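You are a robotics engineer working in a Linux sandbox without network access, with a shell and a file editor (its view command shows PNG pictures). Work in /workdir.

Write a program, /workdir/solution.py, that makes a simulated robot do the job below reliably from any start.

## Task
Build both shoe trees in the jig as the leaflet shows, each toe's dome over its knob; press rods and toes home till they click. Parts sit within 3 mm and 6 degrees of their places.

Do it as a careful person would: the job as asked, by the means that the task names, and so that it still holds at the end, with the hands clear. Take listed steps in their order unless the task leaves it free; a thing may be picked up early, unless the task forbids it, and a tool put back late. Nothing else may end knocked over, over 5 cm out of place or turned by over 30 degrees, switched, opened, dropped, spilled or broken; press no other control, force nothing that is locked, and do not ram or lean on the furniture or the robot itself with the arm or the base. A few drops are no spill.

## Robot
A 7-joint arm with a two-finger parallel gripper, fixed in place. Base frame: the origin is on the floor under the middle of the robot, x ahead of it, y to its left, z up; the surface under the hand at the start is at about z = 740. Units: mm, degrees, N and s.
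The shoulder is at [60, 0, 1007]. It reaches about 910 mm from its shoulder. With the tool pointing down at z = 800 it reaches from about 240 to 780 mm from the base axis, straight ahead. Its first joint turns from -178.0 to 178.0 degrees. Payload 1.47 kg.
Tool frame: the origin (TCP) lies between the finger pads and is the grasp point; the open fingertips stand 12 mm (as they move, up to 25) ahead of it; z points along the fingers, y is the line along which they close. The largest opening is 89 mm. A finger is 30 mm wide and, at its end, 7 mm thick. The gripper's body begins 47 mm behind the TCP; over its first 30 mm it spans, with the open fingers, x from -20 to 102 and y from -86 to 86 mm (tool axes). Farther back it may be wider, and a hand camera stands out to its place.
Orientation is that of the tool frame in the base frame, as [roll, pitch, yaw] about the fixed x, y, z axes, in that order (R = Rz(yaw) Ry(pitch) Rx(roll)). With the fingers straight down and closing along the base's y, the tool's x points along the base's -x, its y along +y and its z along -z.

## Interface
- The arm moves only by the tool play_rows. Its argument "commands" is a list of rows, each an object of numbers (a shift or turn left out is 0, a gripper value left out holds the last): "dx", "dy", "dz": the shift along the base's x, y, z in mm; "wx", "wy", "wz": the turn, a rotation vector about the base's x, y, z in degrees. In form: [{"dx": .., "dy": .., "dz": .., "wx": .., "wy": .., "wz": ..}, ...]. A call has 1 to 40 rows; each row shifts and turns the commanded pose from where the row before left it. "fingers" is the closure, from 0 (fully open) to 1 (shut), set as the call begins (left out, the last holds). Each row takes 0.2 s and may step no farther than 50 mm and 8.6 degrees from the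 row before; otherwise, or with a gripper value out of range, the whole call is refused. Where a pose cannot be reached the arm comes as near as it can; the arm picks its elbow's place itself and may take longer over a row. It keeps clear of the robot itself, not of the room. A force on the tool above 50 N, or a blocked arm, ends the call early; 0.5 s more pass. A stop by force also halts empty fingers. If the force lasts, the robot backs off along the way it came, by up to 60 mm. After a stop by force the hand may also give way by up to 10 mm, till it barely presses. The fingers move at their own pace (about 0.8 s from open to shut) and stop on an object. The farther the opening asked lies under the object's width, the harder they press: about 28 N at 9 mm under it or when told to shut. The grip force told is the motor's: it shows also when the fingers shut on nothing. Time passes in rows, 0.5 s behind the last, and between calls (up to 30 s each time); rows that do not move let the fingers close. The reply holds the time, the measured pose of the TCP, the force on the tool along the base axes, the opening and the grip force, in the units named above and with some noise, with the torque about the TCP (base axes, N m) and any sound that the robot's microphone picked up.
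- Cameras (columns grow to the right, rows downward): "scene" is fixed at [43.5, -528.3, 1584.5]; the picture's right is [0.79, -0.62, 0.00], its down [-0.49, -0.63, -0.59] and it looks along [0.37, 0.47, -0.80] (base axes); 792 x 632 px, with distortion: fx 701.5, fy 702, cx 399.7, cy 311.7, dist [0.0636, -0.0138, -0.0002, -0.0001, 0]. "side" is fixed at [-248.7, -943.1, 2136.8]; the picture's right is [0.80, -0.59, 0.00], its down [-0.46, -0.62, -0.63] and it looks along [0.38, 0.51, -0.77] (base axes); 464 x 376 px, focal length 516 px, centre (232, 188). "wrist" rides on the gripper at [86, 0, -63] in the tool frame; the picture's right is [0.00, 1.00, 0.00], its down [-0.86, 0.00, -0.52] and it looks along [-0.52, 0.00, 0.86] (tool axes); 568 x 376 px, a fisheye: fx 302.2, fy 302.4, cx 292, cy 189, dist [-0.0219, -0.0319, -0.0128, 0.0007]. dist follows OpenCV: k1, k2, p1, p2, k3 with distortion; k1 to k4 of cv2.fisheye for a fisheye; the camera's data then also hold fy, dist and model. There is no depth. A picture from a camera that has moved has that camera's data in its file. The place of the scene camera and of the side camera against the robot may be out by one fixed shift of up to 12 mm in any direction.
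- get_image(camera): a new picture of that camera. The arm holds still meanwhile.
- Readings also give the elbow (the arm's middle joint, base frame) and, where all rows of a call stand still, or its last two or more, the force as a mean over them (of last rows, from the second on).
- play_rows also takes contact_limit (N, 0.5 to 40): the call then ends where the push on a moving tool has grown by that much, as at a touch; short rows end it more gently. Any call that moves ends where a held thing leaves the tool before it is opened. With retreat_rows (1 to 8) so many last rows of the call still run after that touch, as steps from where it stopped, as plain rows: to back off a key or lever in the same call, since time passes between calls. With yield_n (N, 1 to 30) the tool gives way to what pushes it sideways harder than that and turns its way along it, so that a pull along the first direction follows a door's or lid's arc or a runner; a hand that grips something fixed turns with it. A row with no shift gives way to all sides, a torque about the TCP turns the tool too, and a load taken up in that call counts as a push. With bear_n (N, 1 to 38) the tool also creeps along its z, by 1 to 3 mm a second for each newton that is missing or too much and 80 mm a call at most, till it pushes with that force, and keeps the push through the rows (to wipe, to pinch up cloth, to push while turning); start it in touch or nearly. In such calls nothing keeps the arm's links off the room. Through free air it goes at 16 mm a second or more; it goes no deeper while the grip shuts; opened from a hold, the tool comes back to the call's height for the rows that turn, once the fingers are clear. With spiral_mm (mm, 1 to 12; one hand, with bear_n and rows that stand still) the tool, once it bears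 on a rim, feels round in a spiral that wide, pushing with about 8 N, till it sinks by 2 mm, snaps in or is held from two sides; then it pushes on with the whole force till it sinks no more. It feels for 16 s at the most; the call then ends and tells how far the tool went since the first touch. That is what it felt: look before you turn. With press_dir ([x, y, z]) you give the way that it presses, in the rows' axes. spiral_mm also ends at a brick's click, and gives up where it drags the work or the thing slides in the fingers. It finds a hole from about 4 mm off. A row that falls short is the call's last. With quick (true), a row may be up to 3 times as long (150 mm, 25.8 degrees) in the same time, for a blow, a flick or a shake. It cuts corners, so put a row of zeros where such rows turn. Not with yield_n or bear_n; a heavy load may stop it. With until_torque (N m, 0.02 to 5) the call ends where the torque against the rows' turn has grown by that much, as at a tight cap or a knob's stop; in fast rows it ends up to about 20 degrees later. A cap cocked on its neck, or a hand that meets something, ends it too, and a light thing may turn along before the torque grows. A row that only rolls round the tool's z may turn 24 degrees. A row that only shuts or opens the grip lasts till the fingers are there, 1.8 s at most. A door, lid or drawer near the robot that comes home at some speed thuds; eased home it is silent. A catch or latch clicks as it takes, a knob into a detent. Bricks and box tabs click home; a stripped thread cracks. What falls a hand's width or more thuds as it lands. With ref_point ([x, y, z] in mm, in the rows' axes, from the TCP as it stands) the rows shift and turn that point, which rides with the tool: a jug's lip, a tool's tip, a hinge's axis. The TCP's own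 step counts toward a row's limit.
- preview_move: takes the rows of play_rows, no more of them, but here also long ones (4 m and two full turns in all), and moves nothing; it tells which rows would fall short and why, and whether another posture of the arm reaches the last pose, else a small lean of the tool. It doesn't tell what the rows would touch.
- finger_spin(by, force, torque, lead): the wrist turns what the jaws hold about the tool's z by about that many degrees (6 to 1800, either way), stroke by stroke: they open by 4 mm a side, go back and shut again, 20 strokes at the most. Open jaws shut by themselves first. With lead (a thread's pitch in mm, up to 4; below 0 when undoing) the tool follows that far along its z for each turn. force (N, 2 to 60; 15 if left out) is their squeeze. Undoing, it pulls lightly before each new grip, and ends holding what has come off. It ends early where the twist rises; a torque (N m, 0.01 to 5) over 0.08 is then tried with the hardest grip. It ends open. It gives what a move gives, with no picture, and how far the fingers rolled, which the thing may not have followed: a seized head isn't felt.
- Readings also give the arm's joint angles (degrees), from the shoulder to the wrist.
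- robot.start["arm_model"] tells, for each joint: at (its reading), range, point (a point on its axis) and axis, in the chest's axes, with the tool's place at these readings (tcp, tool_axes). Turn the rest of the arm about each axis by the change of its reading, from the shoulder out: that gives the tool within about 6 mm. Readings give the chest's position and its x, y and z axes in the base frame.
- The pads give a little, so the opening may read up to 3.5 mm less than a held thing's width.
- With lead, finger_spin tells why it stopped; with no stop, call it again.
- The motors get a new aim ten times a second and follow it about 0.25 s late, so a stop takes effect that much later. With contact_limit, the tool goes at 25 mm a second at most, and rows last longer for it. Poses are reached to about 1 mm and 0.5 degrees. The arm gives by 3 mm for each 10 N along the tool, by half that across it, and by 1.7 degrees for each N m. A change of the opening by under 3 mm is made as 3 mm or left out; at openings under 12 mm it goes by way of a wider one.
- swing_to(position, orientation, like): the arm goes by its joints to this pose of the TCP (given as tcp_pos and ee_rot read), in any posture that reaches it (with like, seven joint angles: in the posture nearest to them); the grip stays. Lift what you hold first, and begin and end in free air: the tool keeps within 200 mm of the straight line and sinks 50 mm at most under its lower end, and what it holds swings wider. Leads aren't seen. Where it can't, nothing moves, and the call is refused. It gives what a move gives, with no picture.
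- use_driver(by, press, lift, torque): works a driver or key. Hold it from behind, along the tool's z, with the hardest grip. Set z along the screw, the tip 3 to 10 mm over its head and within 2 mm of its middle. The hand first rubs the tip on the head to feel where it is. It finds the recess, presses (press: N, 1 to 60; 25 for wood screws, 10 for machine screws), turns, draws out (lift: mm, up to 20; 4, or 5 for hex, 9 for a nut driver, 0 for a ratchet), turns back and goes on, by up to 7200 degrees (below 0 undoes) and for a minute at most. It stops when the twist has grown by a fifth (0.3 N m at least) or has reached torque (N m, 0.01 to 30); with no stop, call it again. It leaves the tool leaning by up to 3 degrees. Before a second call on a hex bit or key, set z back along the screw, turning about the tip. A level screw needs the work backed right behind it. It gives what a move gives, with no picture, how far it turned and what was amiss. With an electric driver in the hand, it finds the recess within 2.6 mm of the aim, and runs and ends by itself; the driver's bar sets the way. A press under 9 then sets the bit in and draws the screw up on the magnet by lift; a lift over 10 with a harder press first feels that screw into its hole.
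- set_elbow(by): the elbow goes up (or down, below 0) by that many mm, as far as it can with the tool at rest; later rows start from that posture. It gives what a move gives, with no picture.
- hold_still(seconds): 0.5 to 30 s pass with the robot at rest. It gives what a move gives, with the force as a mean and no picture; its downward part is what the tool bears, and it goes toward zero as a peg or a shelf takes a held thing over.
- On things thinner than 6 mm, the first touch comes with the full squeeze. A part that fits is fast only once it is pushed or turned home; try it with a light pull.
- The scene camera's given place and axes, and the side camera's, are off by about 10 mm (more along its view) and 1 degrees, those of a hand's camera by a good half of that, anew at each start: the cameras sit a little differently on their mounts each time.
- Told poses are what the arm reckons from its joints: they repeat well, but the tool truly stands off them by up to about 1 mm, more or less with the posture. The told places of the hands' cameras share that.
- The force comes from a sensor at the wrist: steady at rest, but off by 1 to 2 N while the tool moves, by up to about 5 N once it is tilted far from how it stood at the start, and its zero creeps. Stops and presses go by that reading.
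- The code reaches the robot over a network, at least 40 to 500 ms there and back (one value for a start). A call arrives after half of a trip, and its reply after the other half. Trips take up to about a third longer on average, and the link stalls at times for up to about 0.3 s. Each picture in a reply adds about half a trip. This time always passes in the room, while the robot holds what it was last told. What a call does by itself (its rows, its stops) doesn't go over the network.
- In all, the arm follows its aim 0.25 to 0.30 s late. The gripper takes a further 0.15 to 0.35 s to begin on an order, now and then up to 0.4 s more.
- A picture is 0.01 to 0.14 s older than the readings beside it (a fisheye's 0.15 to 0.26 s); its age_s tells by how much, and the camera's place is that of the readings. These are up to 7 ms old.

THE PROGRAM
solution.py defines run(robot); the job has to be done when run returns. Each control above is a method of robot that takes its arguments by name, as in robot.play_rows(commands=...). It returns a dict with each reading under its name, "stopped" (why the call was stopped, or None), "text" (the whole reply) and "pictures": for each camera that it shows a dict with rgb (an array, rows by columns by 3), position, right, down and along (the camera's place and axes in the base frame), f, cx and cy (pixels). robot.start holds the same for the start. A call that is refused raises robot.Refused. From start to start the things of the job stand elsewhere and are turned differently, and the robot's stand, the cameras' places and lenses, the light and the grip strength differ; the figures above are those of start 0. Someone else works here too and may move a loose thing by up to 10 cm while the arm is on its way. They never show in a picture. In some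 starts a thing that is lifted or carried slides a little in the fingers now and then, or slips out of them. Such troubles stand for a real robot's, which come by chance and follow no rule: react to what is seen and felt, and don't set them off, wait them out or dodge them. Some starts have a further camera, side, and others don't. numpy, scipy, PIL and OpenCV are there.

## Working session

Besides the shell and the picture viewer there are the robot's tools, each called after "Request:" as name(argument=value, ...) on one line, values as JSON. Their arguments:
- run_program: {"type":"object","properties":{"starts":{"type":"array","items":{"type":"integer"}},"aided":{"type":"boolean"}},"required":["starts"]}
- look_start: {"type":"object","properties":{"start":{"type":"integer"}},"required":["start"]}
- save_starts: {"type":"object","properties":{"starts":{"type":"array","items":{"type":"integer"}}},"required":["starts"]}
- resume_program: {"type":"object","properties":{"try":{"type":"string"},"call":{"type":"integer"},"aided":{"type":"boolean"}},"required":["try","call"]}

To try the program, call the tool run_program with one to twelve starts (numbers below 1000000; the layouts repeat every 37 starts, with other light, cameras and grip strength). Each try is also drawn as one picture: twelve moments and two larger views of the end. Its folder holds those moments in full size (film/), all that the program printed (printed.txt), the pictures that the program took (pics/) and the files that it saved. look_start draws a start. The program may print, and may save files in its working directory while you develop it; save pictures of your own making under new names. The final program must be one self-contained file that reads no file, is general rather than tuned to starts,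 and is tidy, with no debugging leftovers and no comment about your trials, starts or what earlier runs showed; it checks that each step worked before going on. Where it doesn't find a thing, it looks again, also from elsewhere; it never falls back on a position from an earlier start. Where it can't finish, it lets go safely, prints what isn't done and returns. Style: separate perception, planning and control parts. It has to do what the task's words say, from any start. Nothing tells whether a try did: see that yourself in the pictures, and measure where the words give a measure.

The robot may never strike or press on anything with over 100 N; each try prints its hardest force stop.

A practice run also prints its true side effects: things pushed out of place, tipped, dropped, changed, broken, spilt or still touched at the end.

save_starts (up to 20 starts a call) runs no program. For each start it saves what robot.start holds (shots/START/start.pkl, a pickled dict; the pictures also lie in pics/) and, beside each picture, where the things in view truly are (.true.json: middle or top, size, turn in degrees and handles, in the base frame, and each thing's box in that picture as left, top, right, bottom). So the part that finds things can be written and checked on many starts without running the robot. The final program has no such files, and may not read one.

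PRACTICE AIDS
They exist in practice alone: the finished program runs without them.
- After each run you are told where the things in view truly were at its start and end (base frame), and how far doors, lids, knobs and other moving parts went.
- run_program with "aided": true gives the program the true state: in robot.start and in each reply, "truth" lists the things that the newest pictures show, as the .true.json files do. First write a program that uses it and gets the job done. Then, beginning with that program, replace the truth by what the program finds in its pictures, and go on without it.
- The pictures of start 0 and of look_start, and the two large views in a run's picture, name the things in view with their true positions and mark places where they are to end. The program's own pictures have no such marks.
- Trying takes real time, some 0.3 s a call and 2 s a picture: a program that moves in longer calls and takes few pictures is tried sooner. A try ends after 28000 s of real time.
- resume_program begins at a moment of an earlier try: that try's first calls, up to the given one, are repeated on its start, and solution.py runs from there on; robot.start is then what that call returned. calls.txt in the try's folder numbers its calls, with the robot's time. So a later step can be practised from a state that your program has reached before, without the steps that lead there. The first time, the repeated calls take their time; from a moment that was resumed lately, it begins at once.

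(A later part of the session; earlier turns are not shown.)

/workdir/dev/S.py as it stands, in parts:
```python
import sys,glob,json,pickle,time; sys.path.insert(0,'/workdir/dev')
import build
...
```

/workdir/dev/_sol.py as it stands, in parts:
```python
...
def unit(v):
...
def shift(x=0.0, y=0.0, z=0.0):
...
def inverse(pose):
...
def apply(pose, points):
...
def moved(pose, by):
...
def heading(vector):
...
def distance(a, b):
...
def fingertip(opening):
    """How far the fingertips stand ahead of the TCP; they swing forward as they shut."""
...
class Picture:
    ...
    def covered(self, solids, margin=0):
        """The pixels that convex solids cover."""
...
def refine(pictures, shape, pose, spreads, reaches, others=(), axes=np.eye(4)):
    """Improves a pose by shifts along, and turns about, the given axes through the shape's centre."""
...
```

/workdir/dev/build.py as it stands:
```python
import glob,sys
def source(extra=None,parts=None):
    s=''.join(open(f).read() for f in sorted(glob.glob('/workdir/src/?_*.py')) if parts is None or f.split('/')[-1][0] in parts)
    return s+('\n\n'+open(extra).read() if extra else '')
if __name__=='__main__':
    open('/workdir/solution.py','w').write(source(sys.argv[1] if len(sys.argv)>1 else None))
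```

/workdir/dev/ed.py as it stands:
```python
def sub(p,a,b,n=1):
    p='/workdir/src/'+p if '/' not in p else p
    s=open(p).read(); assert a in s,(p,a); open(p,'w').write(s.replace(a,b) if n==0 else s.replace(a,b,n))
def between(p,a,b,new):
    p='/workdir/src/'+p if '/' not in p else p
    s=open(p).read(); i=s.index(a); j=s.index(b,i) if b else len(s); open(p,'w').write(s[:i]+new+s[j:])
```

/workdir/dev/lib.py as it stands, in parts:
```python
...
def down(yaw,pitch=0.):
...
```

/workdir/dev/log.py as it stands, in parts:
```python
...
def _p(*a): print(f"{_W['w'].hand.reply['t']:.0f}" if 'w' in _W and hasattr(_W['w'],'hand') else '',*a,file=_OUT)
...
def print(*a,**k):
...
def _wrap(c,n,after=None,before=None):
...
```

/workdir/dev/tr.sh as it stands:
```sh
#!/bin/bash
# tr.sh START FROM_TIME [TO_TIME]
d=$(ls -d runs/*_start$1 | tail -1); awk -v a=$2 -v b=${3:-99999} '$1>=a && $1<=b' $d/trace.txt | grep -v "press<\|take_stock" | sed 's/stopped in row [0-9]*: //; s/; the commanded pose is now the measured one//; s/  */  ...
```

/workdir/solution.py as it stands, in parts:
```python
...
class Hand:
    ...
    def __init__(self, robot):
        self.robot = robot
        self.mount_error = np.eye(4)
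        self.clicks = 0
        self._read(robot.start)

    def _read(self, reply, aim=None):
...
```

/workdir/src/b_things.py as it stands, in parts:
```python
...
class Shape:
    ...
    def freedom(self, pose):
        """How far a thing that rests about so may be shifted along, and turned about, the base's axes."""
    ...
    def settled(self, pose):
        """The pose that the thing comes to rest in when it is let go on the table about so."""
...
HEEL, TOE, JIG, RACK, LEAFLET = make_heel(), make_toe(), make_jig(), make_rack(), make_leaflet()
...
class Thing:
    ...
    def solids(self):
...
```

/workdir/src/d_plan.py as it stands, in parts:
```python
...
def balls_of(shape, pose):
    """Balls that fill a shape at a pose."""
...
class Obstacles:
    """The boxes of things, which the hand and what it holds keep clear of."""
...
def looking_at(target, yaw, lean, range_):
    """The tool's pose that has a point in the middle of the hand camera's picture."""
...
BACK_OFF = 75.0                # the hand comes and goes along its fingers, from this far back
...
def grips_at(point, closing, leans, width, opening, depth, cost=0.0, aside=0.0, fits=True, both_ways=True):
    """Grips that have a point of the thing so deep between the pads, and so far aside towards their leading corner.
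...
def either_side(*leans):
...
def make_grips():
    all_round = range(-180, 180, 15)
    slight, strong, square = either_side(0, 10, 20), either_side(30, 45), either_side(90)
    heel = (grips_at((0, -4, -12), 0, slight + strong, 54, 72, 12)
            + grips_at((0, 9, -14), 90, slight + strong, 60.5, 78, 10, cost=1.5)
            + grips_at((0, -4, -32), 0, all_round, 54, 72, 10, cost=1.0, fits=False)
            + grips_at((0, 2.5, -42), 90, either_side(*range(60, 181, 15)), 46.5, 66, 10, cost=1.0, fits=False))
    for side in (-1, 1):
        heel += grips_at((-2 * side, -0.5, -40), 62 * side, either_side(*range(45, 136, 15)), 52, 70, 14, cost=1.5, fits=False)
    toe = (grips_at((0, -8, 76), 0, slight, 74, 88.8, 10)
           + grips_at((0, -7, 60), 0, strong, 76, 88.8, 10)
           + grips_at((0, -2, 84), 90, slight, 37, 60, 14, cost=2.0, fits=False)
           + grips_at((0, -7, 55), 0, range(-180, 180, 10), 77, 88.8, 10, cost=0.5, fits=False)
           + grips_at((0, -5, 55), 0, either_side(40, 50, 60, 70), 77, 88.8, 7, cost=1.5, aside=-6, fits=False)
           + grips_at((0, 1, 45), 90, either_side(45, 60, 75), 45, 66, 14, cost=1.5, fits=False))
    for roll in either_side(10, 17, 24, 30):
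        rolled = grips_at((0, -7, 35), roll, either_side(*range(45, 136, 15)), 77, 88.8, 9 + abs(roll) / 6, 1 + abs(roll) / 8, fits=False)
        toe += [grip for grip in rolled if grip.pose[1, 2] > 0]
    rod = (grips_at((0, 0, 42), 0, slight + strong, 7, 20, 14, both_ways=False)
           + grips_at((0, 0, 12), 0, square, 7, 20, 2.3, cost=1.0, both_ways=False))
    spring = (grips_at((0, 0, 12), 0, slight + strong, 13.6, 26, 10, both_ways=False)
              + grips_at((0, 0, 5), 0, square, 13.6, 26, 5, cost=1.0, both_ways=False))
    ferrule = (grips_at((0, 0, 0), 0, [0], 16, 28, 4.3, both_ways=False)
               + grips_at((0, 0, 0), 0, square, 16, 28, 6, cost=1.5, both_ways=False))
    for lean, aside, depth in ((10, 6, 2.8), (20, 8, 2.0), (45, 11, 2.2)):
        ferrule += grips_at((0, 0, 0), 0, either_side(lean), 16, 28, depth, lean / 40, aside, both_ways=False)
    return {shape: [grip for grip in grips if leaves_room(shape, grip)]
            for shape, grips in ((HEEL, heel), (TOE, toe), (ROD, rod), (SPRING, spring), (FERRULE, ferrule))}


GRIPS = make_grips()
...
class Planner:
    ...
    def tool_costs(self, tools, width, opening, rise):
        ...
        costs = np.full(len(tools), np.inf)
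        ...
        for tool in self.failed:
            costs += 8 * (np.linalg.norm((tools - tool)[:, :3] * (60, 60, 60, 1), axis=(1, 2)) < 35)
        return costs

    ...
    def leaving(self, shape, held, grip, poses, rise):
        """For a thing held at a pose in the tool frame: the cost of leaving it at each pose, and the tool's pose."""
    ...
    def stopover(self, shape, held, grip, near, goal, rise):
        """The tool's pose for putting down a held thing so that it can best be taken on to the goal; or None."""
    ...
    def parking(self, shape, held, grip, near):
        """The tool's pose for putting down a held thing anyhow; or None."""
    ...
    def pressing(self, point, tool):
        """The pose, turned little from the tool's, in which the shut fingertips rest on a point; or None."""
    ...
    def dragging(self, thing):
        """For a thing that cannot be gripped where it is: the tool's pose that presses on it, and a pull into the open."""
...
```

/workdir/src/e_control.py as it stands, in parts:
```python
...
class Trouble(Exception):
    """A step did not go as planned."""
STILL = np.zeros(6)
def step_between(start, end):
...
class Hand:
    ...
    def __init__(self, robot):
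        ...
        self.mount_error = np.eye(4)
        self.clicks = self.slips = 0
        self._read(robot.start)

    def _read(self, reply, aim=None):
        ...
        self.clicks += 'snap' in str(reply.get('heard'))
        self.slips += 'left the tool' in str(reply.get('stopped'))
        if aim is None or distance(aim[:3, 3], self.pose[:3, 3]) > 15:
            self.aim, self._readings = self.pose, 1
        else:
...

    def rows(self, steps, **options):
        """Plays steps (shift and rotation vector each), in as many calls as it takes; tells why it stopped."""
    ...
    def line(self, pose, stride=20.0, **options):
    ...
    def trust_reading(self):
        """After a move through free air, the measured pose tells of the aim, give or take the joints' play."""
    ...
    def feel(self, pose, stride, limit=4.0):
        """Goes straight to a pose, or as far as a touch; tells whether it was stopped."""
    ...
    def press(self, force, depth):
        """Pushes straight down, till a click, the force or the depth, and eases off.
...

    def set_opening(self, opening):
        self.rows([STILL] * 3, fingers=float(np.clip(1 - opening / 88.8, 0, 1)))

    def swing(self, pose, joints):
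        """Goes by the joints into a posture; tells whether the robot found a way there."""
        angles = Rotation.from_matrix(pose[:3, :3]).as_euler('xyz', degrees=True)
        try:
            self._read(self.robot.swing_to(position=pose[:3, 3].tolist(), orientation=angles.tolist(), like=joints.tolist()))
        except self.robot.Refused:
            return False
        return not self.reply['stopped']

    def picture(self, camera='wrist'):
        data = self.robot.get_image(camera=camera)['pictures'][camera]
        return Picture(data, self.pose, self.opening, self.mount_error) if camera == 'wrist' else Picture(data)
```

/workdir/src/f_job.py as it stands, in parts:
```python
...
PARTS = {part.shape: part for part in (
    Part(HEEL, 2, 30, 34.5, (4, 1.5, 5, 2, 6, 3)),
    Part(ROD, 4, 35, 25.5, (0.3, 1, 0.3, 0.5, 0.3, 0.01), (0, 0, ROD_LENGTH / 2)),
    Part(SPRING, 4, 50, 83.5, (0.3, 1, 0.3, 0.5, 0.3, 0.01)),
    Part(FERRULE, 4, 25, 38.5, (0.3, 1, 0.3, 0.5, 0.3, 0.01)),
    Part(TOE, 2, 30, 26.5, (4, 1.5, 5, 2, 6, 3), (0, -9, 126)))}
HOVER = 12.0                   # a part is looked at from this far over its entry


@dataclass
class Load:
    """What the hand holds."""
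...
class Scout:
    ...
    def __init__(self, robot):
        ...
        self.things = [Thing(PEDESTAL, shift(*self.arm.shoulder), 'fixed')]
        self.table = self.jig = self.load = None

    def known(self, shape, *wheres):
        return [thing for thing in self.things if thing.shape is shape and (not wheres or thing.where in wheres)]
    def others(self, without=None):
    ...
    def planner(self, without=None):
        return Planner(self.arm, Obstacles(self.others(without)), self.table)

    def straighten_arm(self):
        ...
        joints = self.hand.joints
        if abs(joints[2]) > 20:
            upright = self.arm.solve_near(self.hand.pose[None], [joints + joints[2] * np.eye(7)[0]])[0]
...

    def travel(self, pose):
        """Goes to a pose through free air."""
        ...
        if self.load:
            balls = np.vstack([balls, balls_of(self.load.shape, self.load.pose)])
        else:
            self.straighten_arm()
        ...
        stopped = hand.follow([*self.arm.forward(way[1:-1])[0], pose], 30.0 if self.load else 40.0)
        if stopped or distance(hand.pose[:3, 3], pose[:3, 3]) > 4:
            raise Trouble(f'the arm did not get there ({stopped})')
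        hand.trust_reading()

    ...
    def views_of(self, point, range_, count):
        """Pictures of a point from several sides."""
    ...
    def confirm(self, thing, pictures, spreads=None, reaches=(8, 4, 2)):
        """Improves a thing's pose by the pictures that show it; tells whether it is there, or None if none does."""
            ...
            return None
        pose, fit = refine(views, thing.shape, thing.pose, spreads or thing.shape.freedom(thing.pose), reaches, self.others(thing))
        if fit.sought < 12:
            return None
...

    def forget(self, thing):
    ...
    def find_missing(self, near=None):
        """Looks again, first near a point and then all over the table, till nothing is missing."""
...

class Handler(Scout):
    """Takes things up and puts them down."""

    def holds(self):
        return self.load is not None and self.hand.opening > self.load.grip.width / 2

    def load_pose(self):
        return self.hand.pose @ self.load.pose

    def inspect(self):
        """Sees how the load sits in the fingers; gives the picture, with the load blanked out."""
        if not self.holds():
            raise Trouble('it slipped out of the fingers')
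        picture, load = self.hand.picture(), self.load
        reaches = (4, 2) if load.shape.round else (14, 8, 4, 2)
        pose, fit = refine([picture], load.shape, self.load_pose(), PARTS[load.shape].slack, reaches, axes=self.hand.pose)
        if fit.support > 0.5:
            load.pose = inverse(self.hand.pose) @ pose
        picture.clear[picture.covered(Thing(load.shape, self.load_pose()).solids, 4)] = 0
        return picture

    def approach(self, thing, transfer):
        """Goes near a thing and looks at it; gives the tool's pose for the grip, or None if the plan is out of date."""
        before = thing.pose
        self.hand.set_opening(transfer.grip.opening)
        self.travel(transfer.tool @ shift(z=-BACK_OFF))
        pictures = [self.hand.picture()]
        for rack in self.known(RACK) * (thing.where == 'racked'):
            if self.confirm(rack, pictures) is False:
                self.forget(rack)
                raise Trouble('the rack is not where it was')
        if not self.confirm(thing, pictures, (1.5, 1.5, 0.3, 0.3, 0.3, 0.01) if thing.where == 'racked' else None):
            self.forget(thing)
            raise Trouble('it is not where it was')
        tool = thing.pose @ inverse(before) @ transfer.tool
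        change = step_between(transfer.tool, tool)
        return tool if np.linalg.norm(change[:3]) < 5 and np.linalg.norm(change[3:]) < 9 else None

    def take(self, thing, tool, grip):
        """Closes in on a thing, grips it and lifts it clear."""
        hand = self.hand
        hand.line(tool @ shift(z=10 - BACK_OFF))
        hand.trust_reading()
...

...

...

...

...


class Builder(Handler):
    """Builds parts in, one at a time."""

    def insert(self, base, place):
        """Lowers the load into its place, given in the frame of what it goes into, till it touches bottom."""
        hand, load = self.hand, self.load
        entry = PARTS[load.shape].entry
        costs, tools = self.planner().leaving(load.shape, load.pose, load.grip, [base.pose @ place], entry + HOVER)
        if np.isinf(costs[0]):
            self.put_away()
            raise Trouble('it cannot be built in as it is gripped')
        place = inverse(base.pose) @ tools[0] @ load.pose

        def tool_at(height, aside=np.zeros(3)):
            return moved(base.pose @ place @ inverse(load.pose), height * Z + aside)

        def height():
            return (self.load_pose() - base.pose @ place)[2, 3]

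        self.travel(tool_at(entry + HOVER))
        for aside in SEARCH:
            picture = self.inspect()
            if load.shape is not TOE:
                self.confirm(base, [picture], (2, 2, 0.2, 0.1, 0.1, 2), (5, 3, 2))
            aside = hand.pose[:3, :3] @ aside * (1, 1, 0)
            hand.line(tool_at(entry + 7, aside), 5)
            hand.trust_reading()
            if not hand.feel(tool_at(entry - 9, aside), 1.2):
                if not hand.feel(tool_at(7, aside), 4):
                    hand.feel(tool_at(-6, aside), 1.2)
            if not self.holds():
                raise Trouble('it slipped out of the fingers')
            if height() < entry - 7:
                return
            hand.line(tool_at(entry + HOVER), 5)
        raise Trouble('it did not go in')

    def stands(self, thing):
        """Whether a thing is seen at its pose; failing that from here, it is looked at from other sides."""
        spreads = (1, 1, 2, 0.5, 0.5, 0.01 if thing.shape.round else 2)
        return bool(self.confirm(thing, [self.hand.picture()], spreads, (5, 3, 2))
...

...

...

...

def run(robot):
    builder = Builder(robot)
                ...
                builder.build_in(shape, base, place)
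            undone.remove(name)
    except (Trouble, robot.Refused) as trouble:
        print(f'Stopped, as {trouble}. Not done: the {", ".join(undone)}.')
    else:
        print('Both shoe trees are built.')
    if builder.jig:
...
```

```bash
cd /workdir; W=190 dev/tr.sh 14 120 200 | head -50; echo ......; W=190 dev/tr.sh 14 670 1100 | grep -v explain | head -110
```

```text
124 #20 confirm<approach heel [ 0.3 -0.3 -0.1 -0. 0. 0.3 -0.3] 0.99 156
131 #21 confirm<take heel [ 0.1 0.1 -0. -0. -0. -0.1 -0.2] 1.0 208
133 set_opening<take [ -8.2 673.8 807.3] F [-0.1 -0.2 2.7] w 53.6 
135 take<fetch [ -8.6 673.9 836.6] F [-0.1 -0.2 0.1] w 41.6 the held thing left the tool 
135 truth-est(tool) [-5.7 -6.9 29.4] tilt 0 0.0
135 #22 inspect<take heel [-3.2 -4.6 7.3 -1.3 3.4 -4.4 -0.1] 0.12 131
139 ## Another try at a heel: it slipped out of the fingers.
149 explain heel [-11.2 681.6 775. ] [ 0. -0. 1.] 0.94
149 approach heel [-11.2 681.6 775. ] cost 0.0 final True w 54 z [ 0. 0. -1.]
156 #25 confirm<approach heel [-2.1 0.2 -0.2 0. 0. 0.1 -0.5] 0.98 153
163 #26 confirm<take heel [ 0.6 0.3 -0.1 -0. -0. 0.1 -0.2] 1.0 207
165 set_opening<take [ -6.2 680.9 806.2] F [-0.1 -0.3 0.2] w 53.6 
167 truth-est(tool) [-6.6 -0.2 0.2] tilt 0 0.0
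167 #27 inspect<take heel [ 0.6 -0.3 0.3 -0. 0. 0. -0.2] 0.94 151
172 truth-est(tool) [-6.6 0.2 0. ] tilt 0 0.2
172 #28 inspect<insert heel [-0.1 0.2 -0.1 -0.3 -0.4 -0.6 -0.2] 0.9 152
172 #28 confirm<insert jig [-0.1 1.6 -0. 0. 0. -0.2 -0.2] 0.94 354
181 feel<insert [303.7 480.2 822.3] F [-0.3 -0.3 0.5] w 53.6 TOUCH 
181 inserted [-0.4 -0.4 0.6] w 53.6 tilt 0.3
185 #29 confirm<stands heel [ 0.4 0.2 0.6 -0. 0.1 -0.3 -0.2] 0.95 110
185 approach rod [550.7 293.8 799.5] cost 0.0 final True w 7 z [ 0. 0. -1.]
192 #30 confirm<approach rack [-0.2 0.4 -0.1 0. -0. 0.4 -0.2] 1.0 139
192 #30 confirm<approach rod [ 0.5 -0.6 -0. 0. -0.1 0. -0.2] 0.94 72
199 #31 confirm<take rod [-0.2 0.2 -0. 0. 0.1 -0. -0.5] 0.98 103
......
672 feel<insert [291.3 487.4 896.9] F [-0.3 -0.7 0.7] w 15.6 TOUCH 
672 inserted [ 0.1 -0.1 -0.3] w 15.6 tilt 0.2
676 #89 confirm<stands ferrule [-0.4 -0.3 -0.3 0. -0. 0. -0.2] 1.0 25
676 approach toe [145.4 541.6 754.4] cost 5.8 final False w 77 z [-0.5 -0.1 -0.8]
683 #90 confirm<approach toe [ 0.3 -0. 0.2 0.7 0.8 -0.2 -0.1] 0.97 317
690 #91 confirm<take toe [ 0.3 0.1 0.1 -0. -0. -0.6 0. ] 0.69 218
692 set_opening<take [143.4 543.6 770. ] F [-0.2 -0.5 0.2] w 75.9 
694 truth-est(tool) [0.7 0.7 0. ] tilt 103 103.3
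694 #92 inspect<take toe [-1.1 -4.4 2.4 2.8 -1.4 7.2 -0. ] 0.57 170
694 put_down [-17.3 673.9 740. ] [-0. 0. 1.] z [ 0.8 0.4 -0.3]
697 travel<put_down [145.5 543.3 892.4] F [-0.5 -0.8 0.5] w 46.7 the held thing left the tool 
697 !travel the arm did not get there (the held thing left the tool) [-26.4 662.8 829.1] [ 0.8 0.4 -0.3]
697 ## Another try at a toe: the arm did not get there (the held thing left the tool).
709 approach toe [142.5 546.3 754.7] cost 8.2 final False w 77 z [-0.1 -0.1 -1. ]
719 #95 confirm<approach toe [-0.4 -0.5 -0.4 0.1 -0. 0.2 0. ] 1.0 291
726 #96 confirm<take toe [ 0.3 0.4 0.4 -0.1 -0.2 -0. 0.1] 0.98 332
728 set_opening<take [137.1 548.6 770.2] F [-0.4 -0.1 0.1] w 75.9 
730 truth-est(tool) [0.4 1.3 0.1] tilt 103 103.4
730 #97 inspect<take toe [ 0.2 1.5 0.1 -0.4 0.2 -0.1 0.2] 0.97 293
730 put_down [148.9 503.6 773.5] [ 0. -1. -0.2] z [ 0. -0.1 -1. ]
736 truth-est(tool) [-0.3 0.4 0.3] tilt 104 103.4
736 #98 inspect<put_down toe [ 0.1 -0.1 0. 0.3 0.3 0.1 0.2] 0.96 296
741 feel<put_down [112.3 545.3 771.6] F [-0.2 -0.3 0.4] w 75.9 TOUCH 
745 approach toe [109. 550.1 756.3] cost 4.7 final False w 77 z [ 0.4 -0.4 -0.8]
750 #99 confirm<approach toe [-1.5 -1.5 -1.9 4.3 -5. -0.3 -0.1] 0.99 313
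757 #100 confirm<take toe [ 0.4 0.2 -0.1 -0.3 -0.2 0. 0. ] 0.8 217
759 set_opening<take [107.9 545.4 770.8] F [ 0. -0.8 2.4] w 76.4 
761 truth-est(tool) [0.1 0.2 0.5] tilt 103 103.2
761 #101 inspect<take toe [ 0.2 0.7 0.6 0.2 -0.4 -0.1 -0. ] 0.94 186
761 put_down [709.9 97.6 740. ] [-0. -0. 1.] z [ 0. 0.9 -0.3]
774 truth-est(tool) [-4.6 0.6 0.7] tilt 4 0.1
774 #102 inspect<put_down toe [-4.6 0.5 1.8 2.9 -2.8 1.5 -0.1] 0.96 191
779 feel<put_down [708.1 84.2 801.2] F [ 0. -0.2 0.7] w 75.7 TOUCH 
782 approach toe [709.6 99.8 803. ] cost 0.0 final True w 74 z [-0. 0. -1.]
793 #103 confirm<approach toe [-1.3 -0.5 -0.4 0. -0. -0.3 -0.1] 0.99 287
800 #104 confirm<take toe [ 0.4 -0.3 -0.2 0.3 -0. 0.1 0. ] 0.99 354
802 set_opening<take [708.3 88.8 822.9] F [ 0.1 -0.5 0.1] w 71.5 
804 truth-est(tool) [ 0.3 -0.3 0.2] tilt 0 0.1
804 #105 inspect<take toe [ 0.5 0.4 0.5 -0.1 -0.4 -0. 0.1] 1.0 292
810 truth-est(tool) [-0.2 0.6 -0.4] tilt 0 0.3
810 #106 inspect<insert toe [-0. -0. -0. 0. -0. -0. 0.1] 0.97 292
819 feel<insert [412.5 377. 967.5] F [ 0. -0.5 0.7] w 71.5 TOUCH 
819 inserted [ 0. -0.2 1.3] w 71.5 tilt 0.4
827 #107 confirm<stands toe [-0.2 -0.6 0.2 0.2 -0.1 -0. -0.1] 0.93 287
827 approach toe [265.1 695.4 754.9] cost 8.5 final False w 77 z [ 0.5 0. -0.9]
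834 #108 confirm<approach toe [-0.4 0.1 -1.4 -0.3 0.3 -0.1 0. ] 1.0 285
841 #109 confirm<take toe [ 0.8 -0.2 0.9 0.2 -0.2 -0.1 0.2] 0.99 302
843 set_opening<take [257.2 695.1 770.2] F [ 0. -0.1 2.5] w 76.4 
845 truth-est(tool) [ 1.4 1.3 -0.4] tilt 103 104.1
845 #110 inspect<take toe [ 1.1 0.9 -0.5 -0.1 0. 0.2 0.3] 0.99 265
845 put_down [162.4 544.8 773.5] [-0. -1. -0.2] z [-0.4 0.2 -0.9]
853 truth-est(tool) [-0.4 -0.4 -0. ] tilt 103 103.3
853 #111 inspect<put_down toe [ 0. 0.1 0. -0.1 0. 0. 0.2] 0.99 265
858 feel<put_down [116.8 571. 771.7] F [ 0.1 -1. 0.7] w 76.4 TOUCH 
861 approach toe [109.8 575.5 756.3] cost 4.8 final False w 77 z [ 0.5 -0.3 -0.8]
869 #112 confirm<approach toe [-6.4 -1.9 -1.8 5.4 -3.9 -5.6 -0. ] 0.42 316
869 ## Another try at a toe: it is not where it was.
879 approach toe [102.9 573.2 754.6] cost 4.8 final False w 77 z [ 0.5 -0.3 -0.8]
885 #115 confirm<approach toe [ 0. 0.1 -0.4 0. 0.1 0. -0. ] 0.97 314
892 #116 confirm<take toe [-0.1 -0.1 0.2 -0. 0. -0.1 0.1] 0.84 218
894 set_opening<take [104.2 570.2 770.2] F [-0.4 0. -0.2] w 76.4 
896 truth-est(tool) [-0.9 0.9 -0.1] tilt 103 103.3
896 #117 inspect<take toe [-0.2 0.7 0.1 0.2 -0.1 0. -0. ] 0.93 189
896 put_down [157.4 649.7 740. ] [-0. -0. 1.] z [ 0.9 0.2 -0.3]
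903 truth-est(tool) [ 0.6 -0.5 0.1] tilt 0 0.2
903 #118 inspect<put_down toe [-0.1 0. 0.3 -0. -0.4 0.1 -0. ] 0.95 188
908 feel<put_down [145.6 648.5 796.4] F [-0.3 -0.2 0.3] w 76.4 TOUCH 
912 approach toe [160.5 650.6 803. ] cost 0.0 final True w 74 z [ 0. -0. -1.]
920 #119 confirm<approach toe [-0.9 0.2 -0.3 -0. -0. 0.1 -0.1] 0.99 287
927 #120 confirm<take toe [-0. -0. -0.4 0. -0.2 -0.1 0. ] 0.99 352
929 set_opening<take [149. 648.8 822.5] F [ 0.1 -0.8 0. ] w 71.5 
931 take<fetch [149.4 648.6 852.5] F [ 0.1 -0.8 -1.2] w 63.7 the held thing left the tool 
931 truth-est(tool) [ 3.7 2.2 23.9] tilt 0 0.1
931 #121 inspect<take toe [ 2.5 1.5 9.8 -1. -0.1 -6.9 0.1] 0.5 294
938 !travel the arm did not get there (None) [ 307.6 482.8 1004. ] [-0. -0. -1.]
938 ## Another try at a toe: the arm did not get there (None).
943 !travel the arm did not get there (None) [ 307.6 482.8 1004. ] [-0. -0. -1.]
943 ## Another try at a toe: the arm did not get there (None).
948 !travel the arm did not get there (None) [ 307.6 482.8 1004. ] [-0. -0. -1.]
948 ## Another try at a toe: the arm did not get there (None).
953 truth-est(tool) [-8.1 3.9 20.3] tilt 25 0.2
953 #122 inspect<insert toe [-6.5 -1.1 8.7 1.7 11.8 1.2 -0. ] 0.18 260
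963 inserted [ 0. 0.1 -6. ] w 62.3 tilt 0.2
968 #123 confirm<stands toe [ 0.1 0.8 -1.6 -0.1 0.1 -0.3 -0.1] 0.04 295
974 #125 confirm<stands toe [-0.4 -1.3 -1.5 0.6 -0.5 0.2 -0.5] 0.22 345
974 ## Another try at a toe: it is not seen in its place.
983 ## Another try at a toe: none was found that the hand can take.
989 ## Another try at a toe: none was found that the hand can take.
994 ## Stopped, as a toe could not be built in. Not done: the toes.
998 END cpu 47
```

```bash
cd /workdir; cat > /tmp/e1.py <<'EOF'
import sys; sys.path.insert(0,'/workdir/dev')
from ed import *
sub('d_plan.py',"grips_at((-2 * side, -0.5, -40), 62 * side, either_side(*range(45, 136, 15)), 52, 70, 14, cost=1.5, fits=False)",
 "grips_at((-5.2 * side, 2.1, -40), 62 * side, either_side(*range(45, 136, 15)), 54.6, 72, 14, cost=1.5, fits=False)")
sub('d_plan.py',"costs += 8 * (np.linalg","costs += 3 * (np.linalg")
sub('e_control.py',"self.clicks = self.slips = 0\n","self.clicks = 0\n        self.gripped_at = None     # the opening at which a thing was gripped, for as long as it stays put\n")
sub('e_control.py',"        self.slips += 'left the tool' in str(reply.get('stopped'))\n",
"""        if self.gripped_at and ('left the tool' in str(reply.get('stopped')) or abs(self.opening - self.gripped_at) > 2.5):
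            self.gripped_at = None
""")
sub('e_control.py',"""    def set_opening(self, opening):
        self.rows([STILL] * 3, fingers=float(np.clip(1 - opening / 88.8, 0, 1)))
""","""    def set_opening(self, opening):
        self.gripped_at = None
        self.rows([STILL] * 3, fingers=float(np.clip(1 - opening / 88.8, 0, 1)))

    def grip(self, width):
        \"\"\"Shuts the fingers; tells whether they stop on something of this width.\"\"\"
        self.set_opening(0)
        if -5 < self.opening - width < 3:
            self.gripped_at = self.opening
        return bool(self.gripped_at)

    def is_empty(self):
        \"\"\"Whether fingers that were told to shut have nothing between them, once they have had the time.\"\"\"
        if not self.gripped_at:
            self.rows([STILL] * 6)
        return self.opening < 2.5
""")
f='f_job.py'
sub(f,"        self.table = self.jig = self.load = None\n","        self.table = self.jig = self.load = None\n        self.failed = []\n")
sub(f,"Obstacles(self.others(without)), self.table)","Obstacles(self.others(without)), self.table, self.failed)")
sub(f,"if abs(joints[2]) > 20:","if abs(joints[2]) > 12:")
sub(f,"""            balls = np.vstack([balls, balls_of(self.load.shape, self.load.pose)])
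        else:""","""            sags = (0,) if hand.gripped_at else (0, SAG)
            balls = np.vstack([balls] + [balls_of(self.load.shape, shift(z=sag) @ self.load.pose) for sag in sags])
        else:""")
sub(f,"""        if stopped or distance(hand.pose[:3, 3], pose[:3, 3]) > 4:
            raise Trouble(f'the arm did not get there ({stopped})')""","""        if stopped or distance(hand.pose[:3, 3], pose[:3, 3]) > 4:
            raise Trouble('it slipped in the fingers' if self.load and not hand.gripped_at else 'the arm was held up on its way')""")
sub(f,"HOVER = 12.0                   # a part is looked at from this far over its entry\n",
"HOVER = 12.0                   # a part is looked at from this far over its entry\nSAG = 25.0                     # a part that has slipped may hang this much farther out of the fingers\n")
sub(f,"""        pose, fit = refine(views, thing.shape, thing.pose, spreads or thing.shape.freedom(thing.pose), reaches, self.others(thing))
""","""        shape, others = thing.shape, self.others(thing)
        pose, fit = refine(views, shape, thing.pose, spreads or shape.freedom(thing.pose), reaches, others)
        if not spreads and fit.support < 0.85:
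            anew = refine(views, shape, shape.settled(thing.pose), shape.freedom(thing.pose), (14, *reaches), others)
            pose, fit = anew if anew[1].support > fit.support + 0.1 else (pose, fit)
""")
between(f,"class Handler(Scout):","class Builder(Handler):",'''class Handler(Scout):
    """Takes things up and puts them down."""

    def load_pose(self):
        return self.hand.pose @ self.load.pose

    def inspect(self):
        """Sees how the load sits in the fingers; gives the picture, with the load blanked out."""
        hand, load = self.hand, self.load
        picture = hand.picture()
        near, far = (refine([picture], load.shape, self.load_pose(), PARTS[load.shape].slack, reaches, axes=hand.pose)
                     for reaches in ((4, 2), (14, 8, 4, 2)))
        pose, fit = far if far[1].support > max(0.7, near[1].support + 0.05) else near
        if fit.support > 0.6:
            load.pose = inverse(hand.pose) @ pose
        elif load.grip.fits and not load.shape.round:
            hand.gripped_at = None
        if not hand.gripped_at:
            raise Trouble('it slipped in the fingers')
        picture.clear[picture.covered(Thing(load.shape, self.load_pose()).solids, 4)] = 0
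        return picture

    def approach(self, thing, transfer):
        """Goes near a thing and looks at it; gives the tool's pose for the grip, or None if the plan is out of date."""
        before = thing.pose
        self.hand.set_opening(transfer.grip.opening)
        self.travel(transfer.tool @ shift(z=-BACK_OFF))
        pictures = [self.hand.picture()]
        for rack in self.known(RACK) * (thing.where == 'racked'):
            if self.confirm(rack, pictures) is False:
                self.forget(rack)
                raise Trouble('the rack is not where it was')
        if not self.confirm(thing, pictures, (1.5, 1.5, 0.3, 0.3, 0.3, 0.01) if thing.where == 'racked' else None):
            self.forget(thing)
            raise Trouble('it is not where it was')
        tool = thing.pose @ inverse(before) @ transfer.tool
        change = step_between(transfer.tool, tool)
        return tool if np.linalg.norm(change[:3]) < 5 and np.linalg.norm(change[3:]) < 9 else None

    def take(self, thing, tool, grip):
        """Closes in on a thing, grips it and lifts it clear; failing that, leaves it where it was."""
        hand = self.hand
        hand.line(tool @ shift(z=10 - BACK_OFF), contact_limit=None)
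        hand.trust_reading()
        if hand.feel(tool @ shift(z=-5), 5, 6) or hand.feel(tool, 1.5):
            hand.line(moved(hand.aim, 0.5 * Z))
        self.forget(thing)
        gripping, in_hand = hand.aim, inverse(hand.pose) @ thing.pose
        seen = Thing(thing.shape, thing.pose)
        there = (self.confirm(seen, [hand.picture()], (2, 2, 0.3, 0.3, 0.3, 2), (6, 3, 2)) is not False
                 and distance(seen.centre, thing.centre) < 3 and distance(hand.pose[:3, 3], tool[:3, 3]) < 3.5)
        if there and hand.grip(grip.width):
            hand.line(moved(gripping, PARTS[thing.shape].lift * Z), 10)
            if hand.gripped_at:
                self.load = Load(thing.shape, grip, in_hand)
                self.inspect()
                return
            if not hand.is_empty():
                hand.feel(gripping, 1.5)
        hand.set_opening(grip.opening)
        hand.line(hand.aim @ shift(z=-BACK_OFF))
        if thing.where == 'racked':
            self.things.append(thing)
        raise Trouble('it did not stay between the fingers' if there else 'it was not between the fingers')

    def release(self, where):
        """Lets the load go where it is and backs away."""
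        thing = Thing(self.load.shape, self.load_pose(), where)
        self.hand.set_opening(self.load.grip.opening)
        self.load = None
        self.things.append(thing)
        self.hand.line(self.hand.aim @ shift(z=-BACK_OFF))
        return thing

    def put_down(self, tool):
        """Sets the load on the table, where it would be with the tool at this pose."""
        hand, place = self.hand, tool @ self.load.pose
        leeway = 0 if hand.gripped_at else SAG
        self.travel(moved(tool, (30 + leeway) * Z))
        if hand.gripped_at:
            self.inspect()
        tool = place @ inverse(self.load.pose)
        if not hand.feel(moved(tool, 6 * Z), 5, 5):
            hand.feel(moved(tool, -8 * Z), 1)
        if hand.gripped_at and hand.pose[2, 3] > tool[2, 3] + 10:
            self.failed.append(tool)
            raise Trouble('something is in the way on the table')
        sure = hand.gripped_at
        thing = self.release('loose')
        thing.pose = thing.shape.settled(thing.pose)
        if not sure:
            self.forget(thing)
            self.find_missing(thing.centre)

    def put_away(self):
        """Lets go of the load on a free part of the table."""
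        tool = self.planner().parking(self.load.shape, self.load.pose, self.load.grip, self.hand.pose[:3, 3])
        if tool is None:
            raise Trouble('there is no place to put it down')
        self.put_down(tool)

    def drag(self, thing):
        """Pulls a thing that cannot be gripped into the open, with the shut fingertips on its top."""
        hand, plan = self.hand, self.planner(thing).dragging(thing)
        if plan is None:
            raise Trouble('the hand cannot get at it')
        tool, pull = plan
        self.failed.append(tool)
        hand.set_opening(0)
        self.travel(moved(tool, 20 * Z))
        if hand.feel(moved(tool, -12 * Z), 1.2):
            hand.line(moved(hand.aim, pull), 4, bear_n=5, press_dir=[0, 0, -1])
        hand.line(moved(hand.aim, 30 * Z), 10)
        self.forget(thing)
        self.find_missing(thing.centre + pull / 2)

    def fetch(self, shape, goal):
        """Ends with a part of this shape in the hand, gripped so that it can go to the goal."""
        lift, rise = PARTS[shape].lift, PARTS[shape].entry + HOVER
        for _ in range(10):
            things = self.known(shape, 'loose', 'racked')
            if not things:
                raise Trouble('none was found')
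            plans = [(plan, thing) for thing in things if (plan := self.planner(thing).transfer(thing, lift, goal, rise))]
            if not plans:
                self.drag(things[0])
                continue
            transfer, thing = min(plans, key=lambda plan: plan[0].cost)
            self.failed.append(transfer.tool)
            tool = self.approach(thing, transfer)
            if tool is not None:
                self.take(thing, tool, transfer.grip)
            self.failed.pop()
            if tool is None:
                continue
            if transfer.final:
                return
            tool = self.planner().stopover(shape, self.load.pose, transfer.grip, thing.centre, goal, rise)
            if tool is None:
                raise Trouble('there is no place to put it down for a new grip')
            self.put_down(tool)
        raise Trouble('no fit grip was reached')


''')
sub(f,"hand.line(tool @ shift(z=10 - BACK_OFF), contact_limit=None)","hand.line(tool @ shift(z=10 - BACK_OFF))")
between(f,"class Builder(Handler):","def run(robot):",'''class Builder(Handler):
    """Builds parts in, one at a time."""

    def insert(self, base, place):
        """Lowers the load into its place, given in the frame of what it goes into, till it touches bottom."""
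        hand, load = self.hand, self.load
        entry = PARTS[load.shape].entry
        costs, tools = self.planner().leaving(load.shape, load.pose, load.grip, [base.pose @ place], entry + HOVER)
        if np.isinf(costs[0]) or not load.grip.fits:
            self.put_away()
            raise Trouble('it cannot be built in as it is gripped')
        place = inverse(base.pose) @ tools[0] @ load.pose
        closing = unit(tools[0, :3, 1] * (1, 1, 0))

        def tool_at(height, along=0, across=0):
            return moved(base.pose @ place @ inverse(load.pose), height * Z + along * np.cross(closing, Z) + across * closing)

        self.travel(tool_at(entry + HOVER))
        for aside in SEARCH:
            picture = self.inspect()
            if load.shape is not TOE:
                self.confirm(base, [picture], (2, 2, 0.2, 0.1, 0.1, 2), (5, 3, 2))
            hand.line(tool_at(entry + HOVER - 3, *aside), 5)
            hand.trust_reading()
            if not hand.feel(tool_at(entry - 9, *aside), 1.2) and not hand.feel(tool_at(7, *aside), 4):
                hand.feel(tool_at(-6, *aside), 1.2)
            if (self.load_pose() - base.pose @ place)[2, 3] < entry - 7 or hand.is_empty():
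                return
            hand.line(tool_at(entry + HOVER), 5)
        raise Trouble('it did not go in')

    def stands(self, thing):
        """Whether a thing is seen at its pose; failing that from here, it is looked at from other sides."""
        spreads = (1, 1, 2, 0.5, 0.5, 0.01 if thing.shape.round else 2)
        return bool(self.confirm(thing, [self.hand.picture()], spreads, (5, 3, 2))
                    or self.confirm(thing, self.views_of(thing.centre, 190, 2), spreads, (5, 3, 2)))

    def press_home(self, thing):
        """Presses on a part's top with the shut fingertips."""
        hand = self.hand
        tool = self.planner(thing).pressing(apply(thing.pose, PARTS[thing.shape].top), hand.pose)
        if tool is None:
            raise Trouble('its top is out of reach')
        hand.set_opening(0)
        self.travel(moved(tool, 25 * Z))
        if hand.feel(moved(tool, 8 * Z), 4) or hand.feel(moved(tool, -4 * Z), 1.2):
            hand.press(40, hand.pose[2, 3] - tool[2, 3] + 2)
        hand.line(moved(tool, 50 * Z), 10)

    def build_in(self, shape, base, place):
        """Gets a part into its place, whatever goes wrong on the way."""
        hand, part, thing, clicks = self.hand, PARTS[shape], None, self.hand.clicks
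        for attempt in range(10):
            try:
                if attempt:
                    self.recover()
                if thing is None:
                    if not self.load:
                        self.fetch(shape, base.pose @ place)
                    clicks = hand.clicks
                    self.insert(base, place)
                    if part.top and hand.gripped_at:
                        hand.press(16, (self.load_pose() - base.pose @ place)[2, 3] + 5)
                    thing = self.release('built in')
                    thing.pose = base.pose @ place
                if not self.stands(thing):
                    self.forget(thing)
                    thing = None
                    raise Trouble('it is not seen in its place')
                if part.top and hand.clicks == clicks:
                    self.press_home(thing)
                    if hand.clicks == clicks:
                        raise Trouble('it did not click')
                return
            except Trouble as trouble:
                print(f'Trouble with a {shape.name}: {trouble}.')
        raise Trouble(f'a {shape.name} could not be built in')

    def recover(self):
        """Comes clear after a mishap, puts down what has slipped in the fingers, and finds what has gone astray."""
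        hand = self.hand
        near = hand.pose[:3, 3]
        if self.load and hand.is_empty():
            self.load = None
        hand.feel(moved(hand.aim, 30 * Z), 5, 10)
        if self.load and not hand.gripped_at:
            self.put_away()
        if not self.load:
            self.find_missing(near)

    def withdraw(self):
        """Lets go of what is held, and takes the hand well clear of the work."""
        if self.load and self.hand.is_empty():
            self.load = None
        for _ in range(3):
            with contextlib.suppress(Trouble):
                if self.load:
                    self.put_away()
                self.travel(looking_at(apply(self.jig.pose, 100 * Z), heading(-self.jig.pose[:, 1]), 40, 380))
                return self.hand.set_opening(88.8)


# Where to try in turn for a part's place: offsets along the pads, where a part can slide, and across them.
SEARCH = [(0, 0), (0, 0), (2, 0), (-2, 0), (4, 0), (-4, 0), (0, 2), (0, -2), (6, 0), (-6, 0), (8, 0), (-8, 0),
          (2.5, 2), (-2.5, -2), (2.5, -2), (-2.5, 2)]


''')
EOF
python3 /tmp/e1.py; python3 - <<'EOF'
import sys; sys.path.insert(0,'/workdir/dev')
from S import *
# check oblique heel grips: width and centring on the section
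for g in GRIPS[HEEL]:
    if g.width==54.6 and abs(g.pose[2,2])<0.01:
        P=apply(inverse(g.pose),HEEL.solids[0][0]); m=np.abs(HEEL.solids[0][0][:,2]+40)<1
        Q=P[m]; i,j=Q[:,1].argmin(),Q[:,1].argmax(); print(g.pose[:3,2].round(2),Q[i],Q[j],fingertip(54.6))
EOF
```

```text
[-0.88 -0.47 -0.  ] [  0.   -27.24  13.88] [ 0.   27.32  0.77] 20.78
[ 0.88  0.47 -0.  ] [  0.   -27.24  -0.32] [ 0.   27.32 12.79] 20.78
[ 0.88  0.47 -0.  ] [  0.   -27.32  12.79] [ 0.   27.24 -0.32] 20.78
[-0.88 -0.47 -0.  ] [  0.   -27.32   0.77] [ 0.   27.24 13.88] 20.78
[ 0.88 -0.47 -0.  ] [  0.   -27.32   0.77] [ 0.   27.24 13.88] 20.78
[-0.88  0.47 -0.  ] [  0.   -27.32  12.79] [ 0.   27.24 -0.32] 20.78
[-0.88  0.47 -0.  ] [  0.   -27.24  -0.32] [ 0.   27.32 12.79] 20.78
[ 0.88 -0.47 -0.  ] [  0.   -27.24  13.88] [ 0.   27.32  0.77] 20.78
```

```bash
cd /workdir; cat > /tmp/e2.py <<'EOF'
import sys; sys.path.insert(0,'/workdir/dev')
from ed import *
f='f_job.py'
sub(f,"""            undone.remove(name)
    except""","""            undone.remove(name)
        if not all(map(builder.stands, builder.known(TOE, 'built in'))):
            undone.append('toes')
            raise Trouble('a toe is no longer seen in its place')
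    except""")
sub(f,"            self.failed.append(transfer.tool)\n","            self.failed.append(transfer.tool)        # till it has worked\n")
EOF
python3 /tmp/e2.py; cat >> dev/log.py <<'EOF'
_wrap(Handler,'drag',before=lambda w,th:_p('drag',th.shape.name,th.centre))
EOF
python3 dev/build.py dev/log.py; python3 -c "import ast;ast.parse(open('solution.py').read())"; python3 -m pyflakes solution.py 2>/dev/null | head
```

```text
(no output)
```

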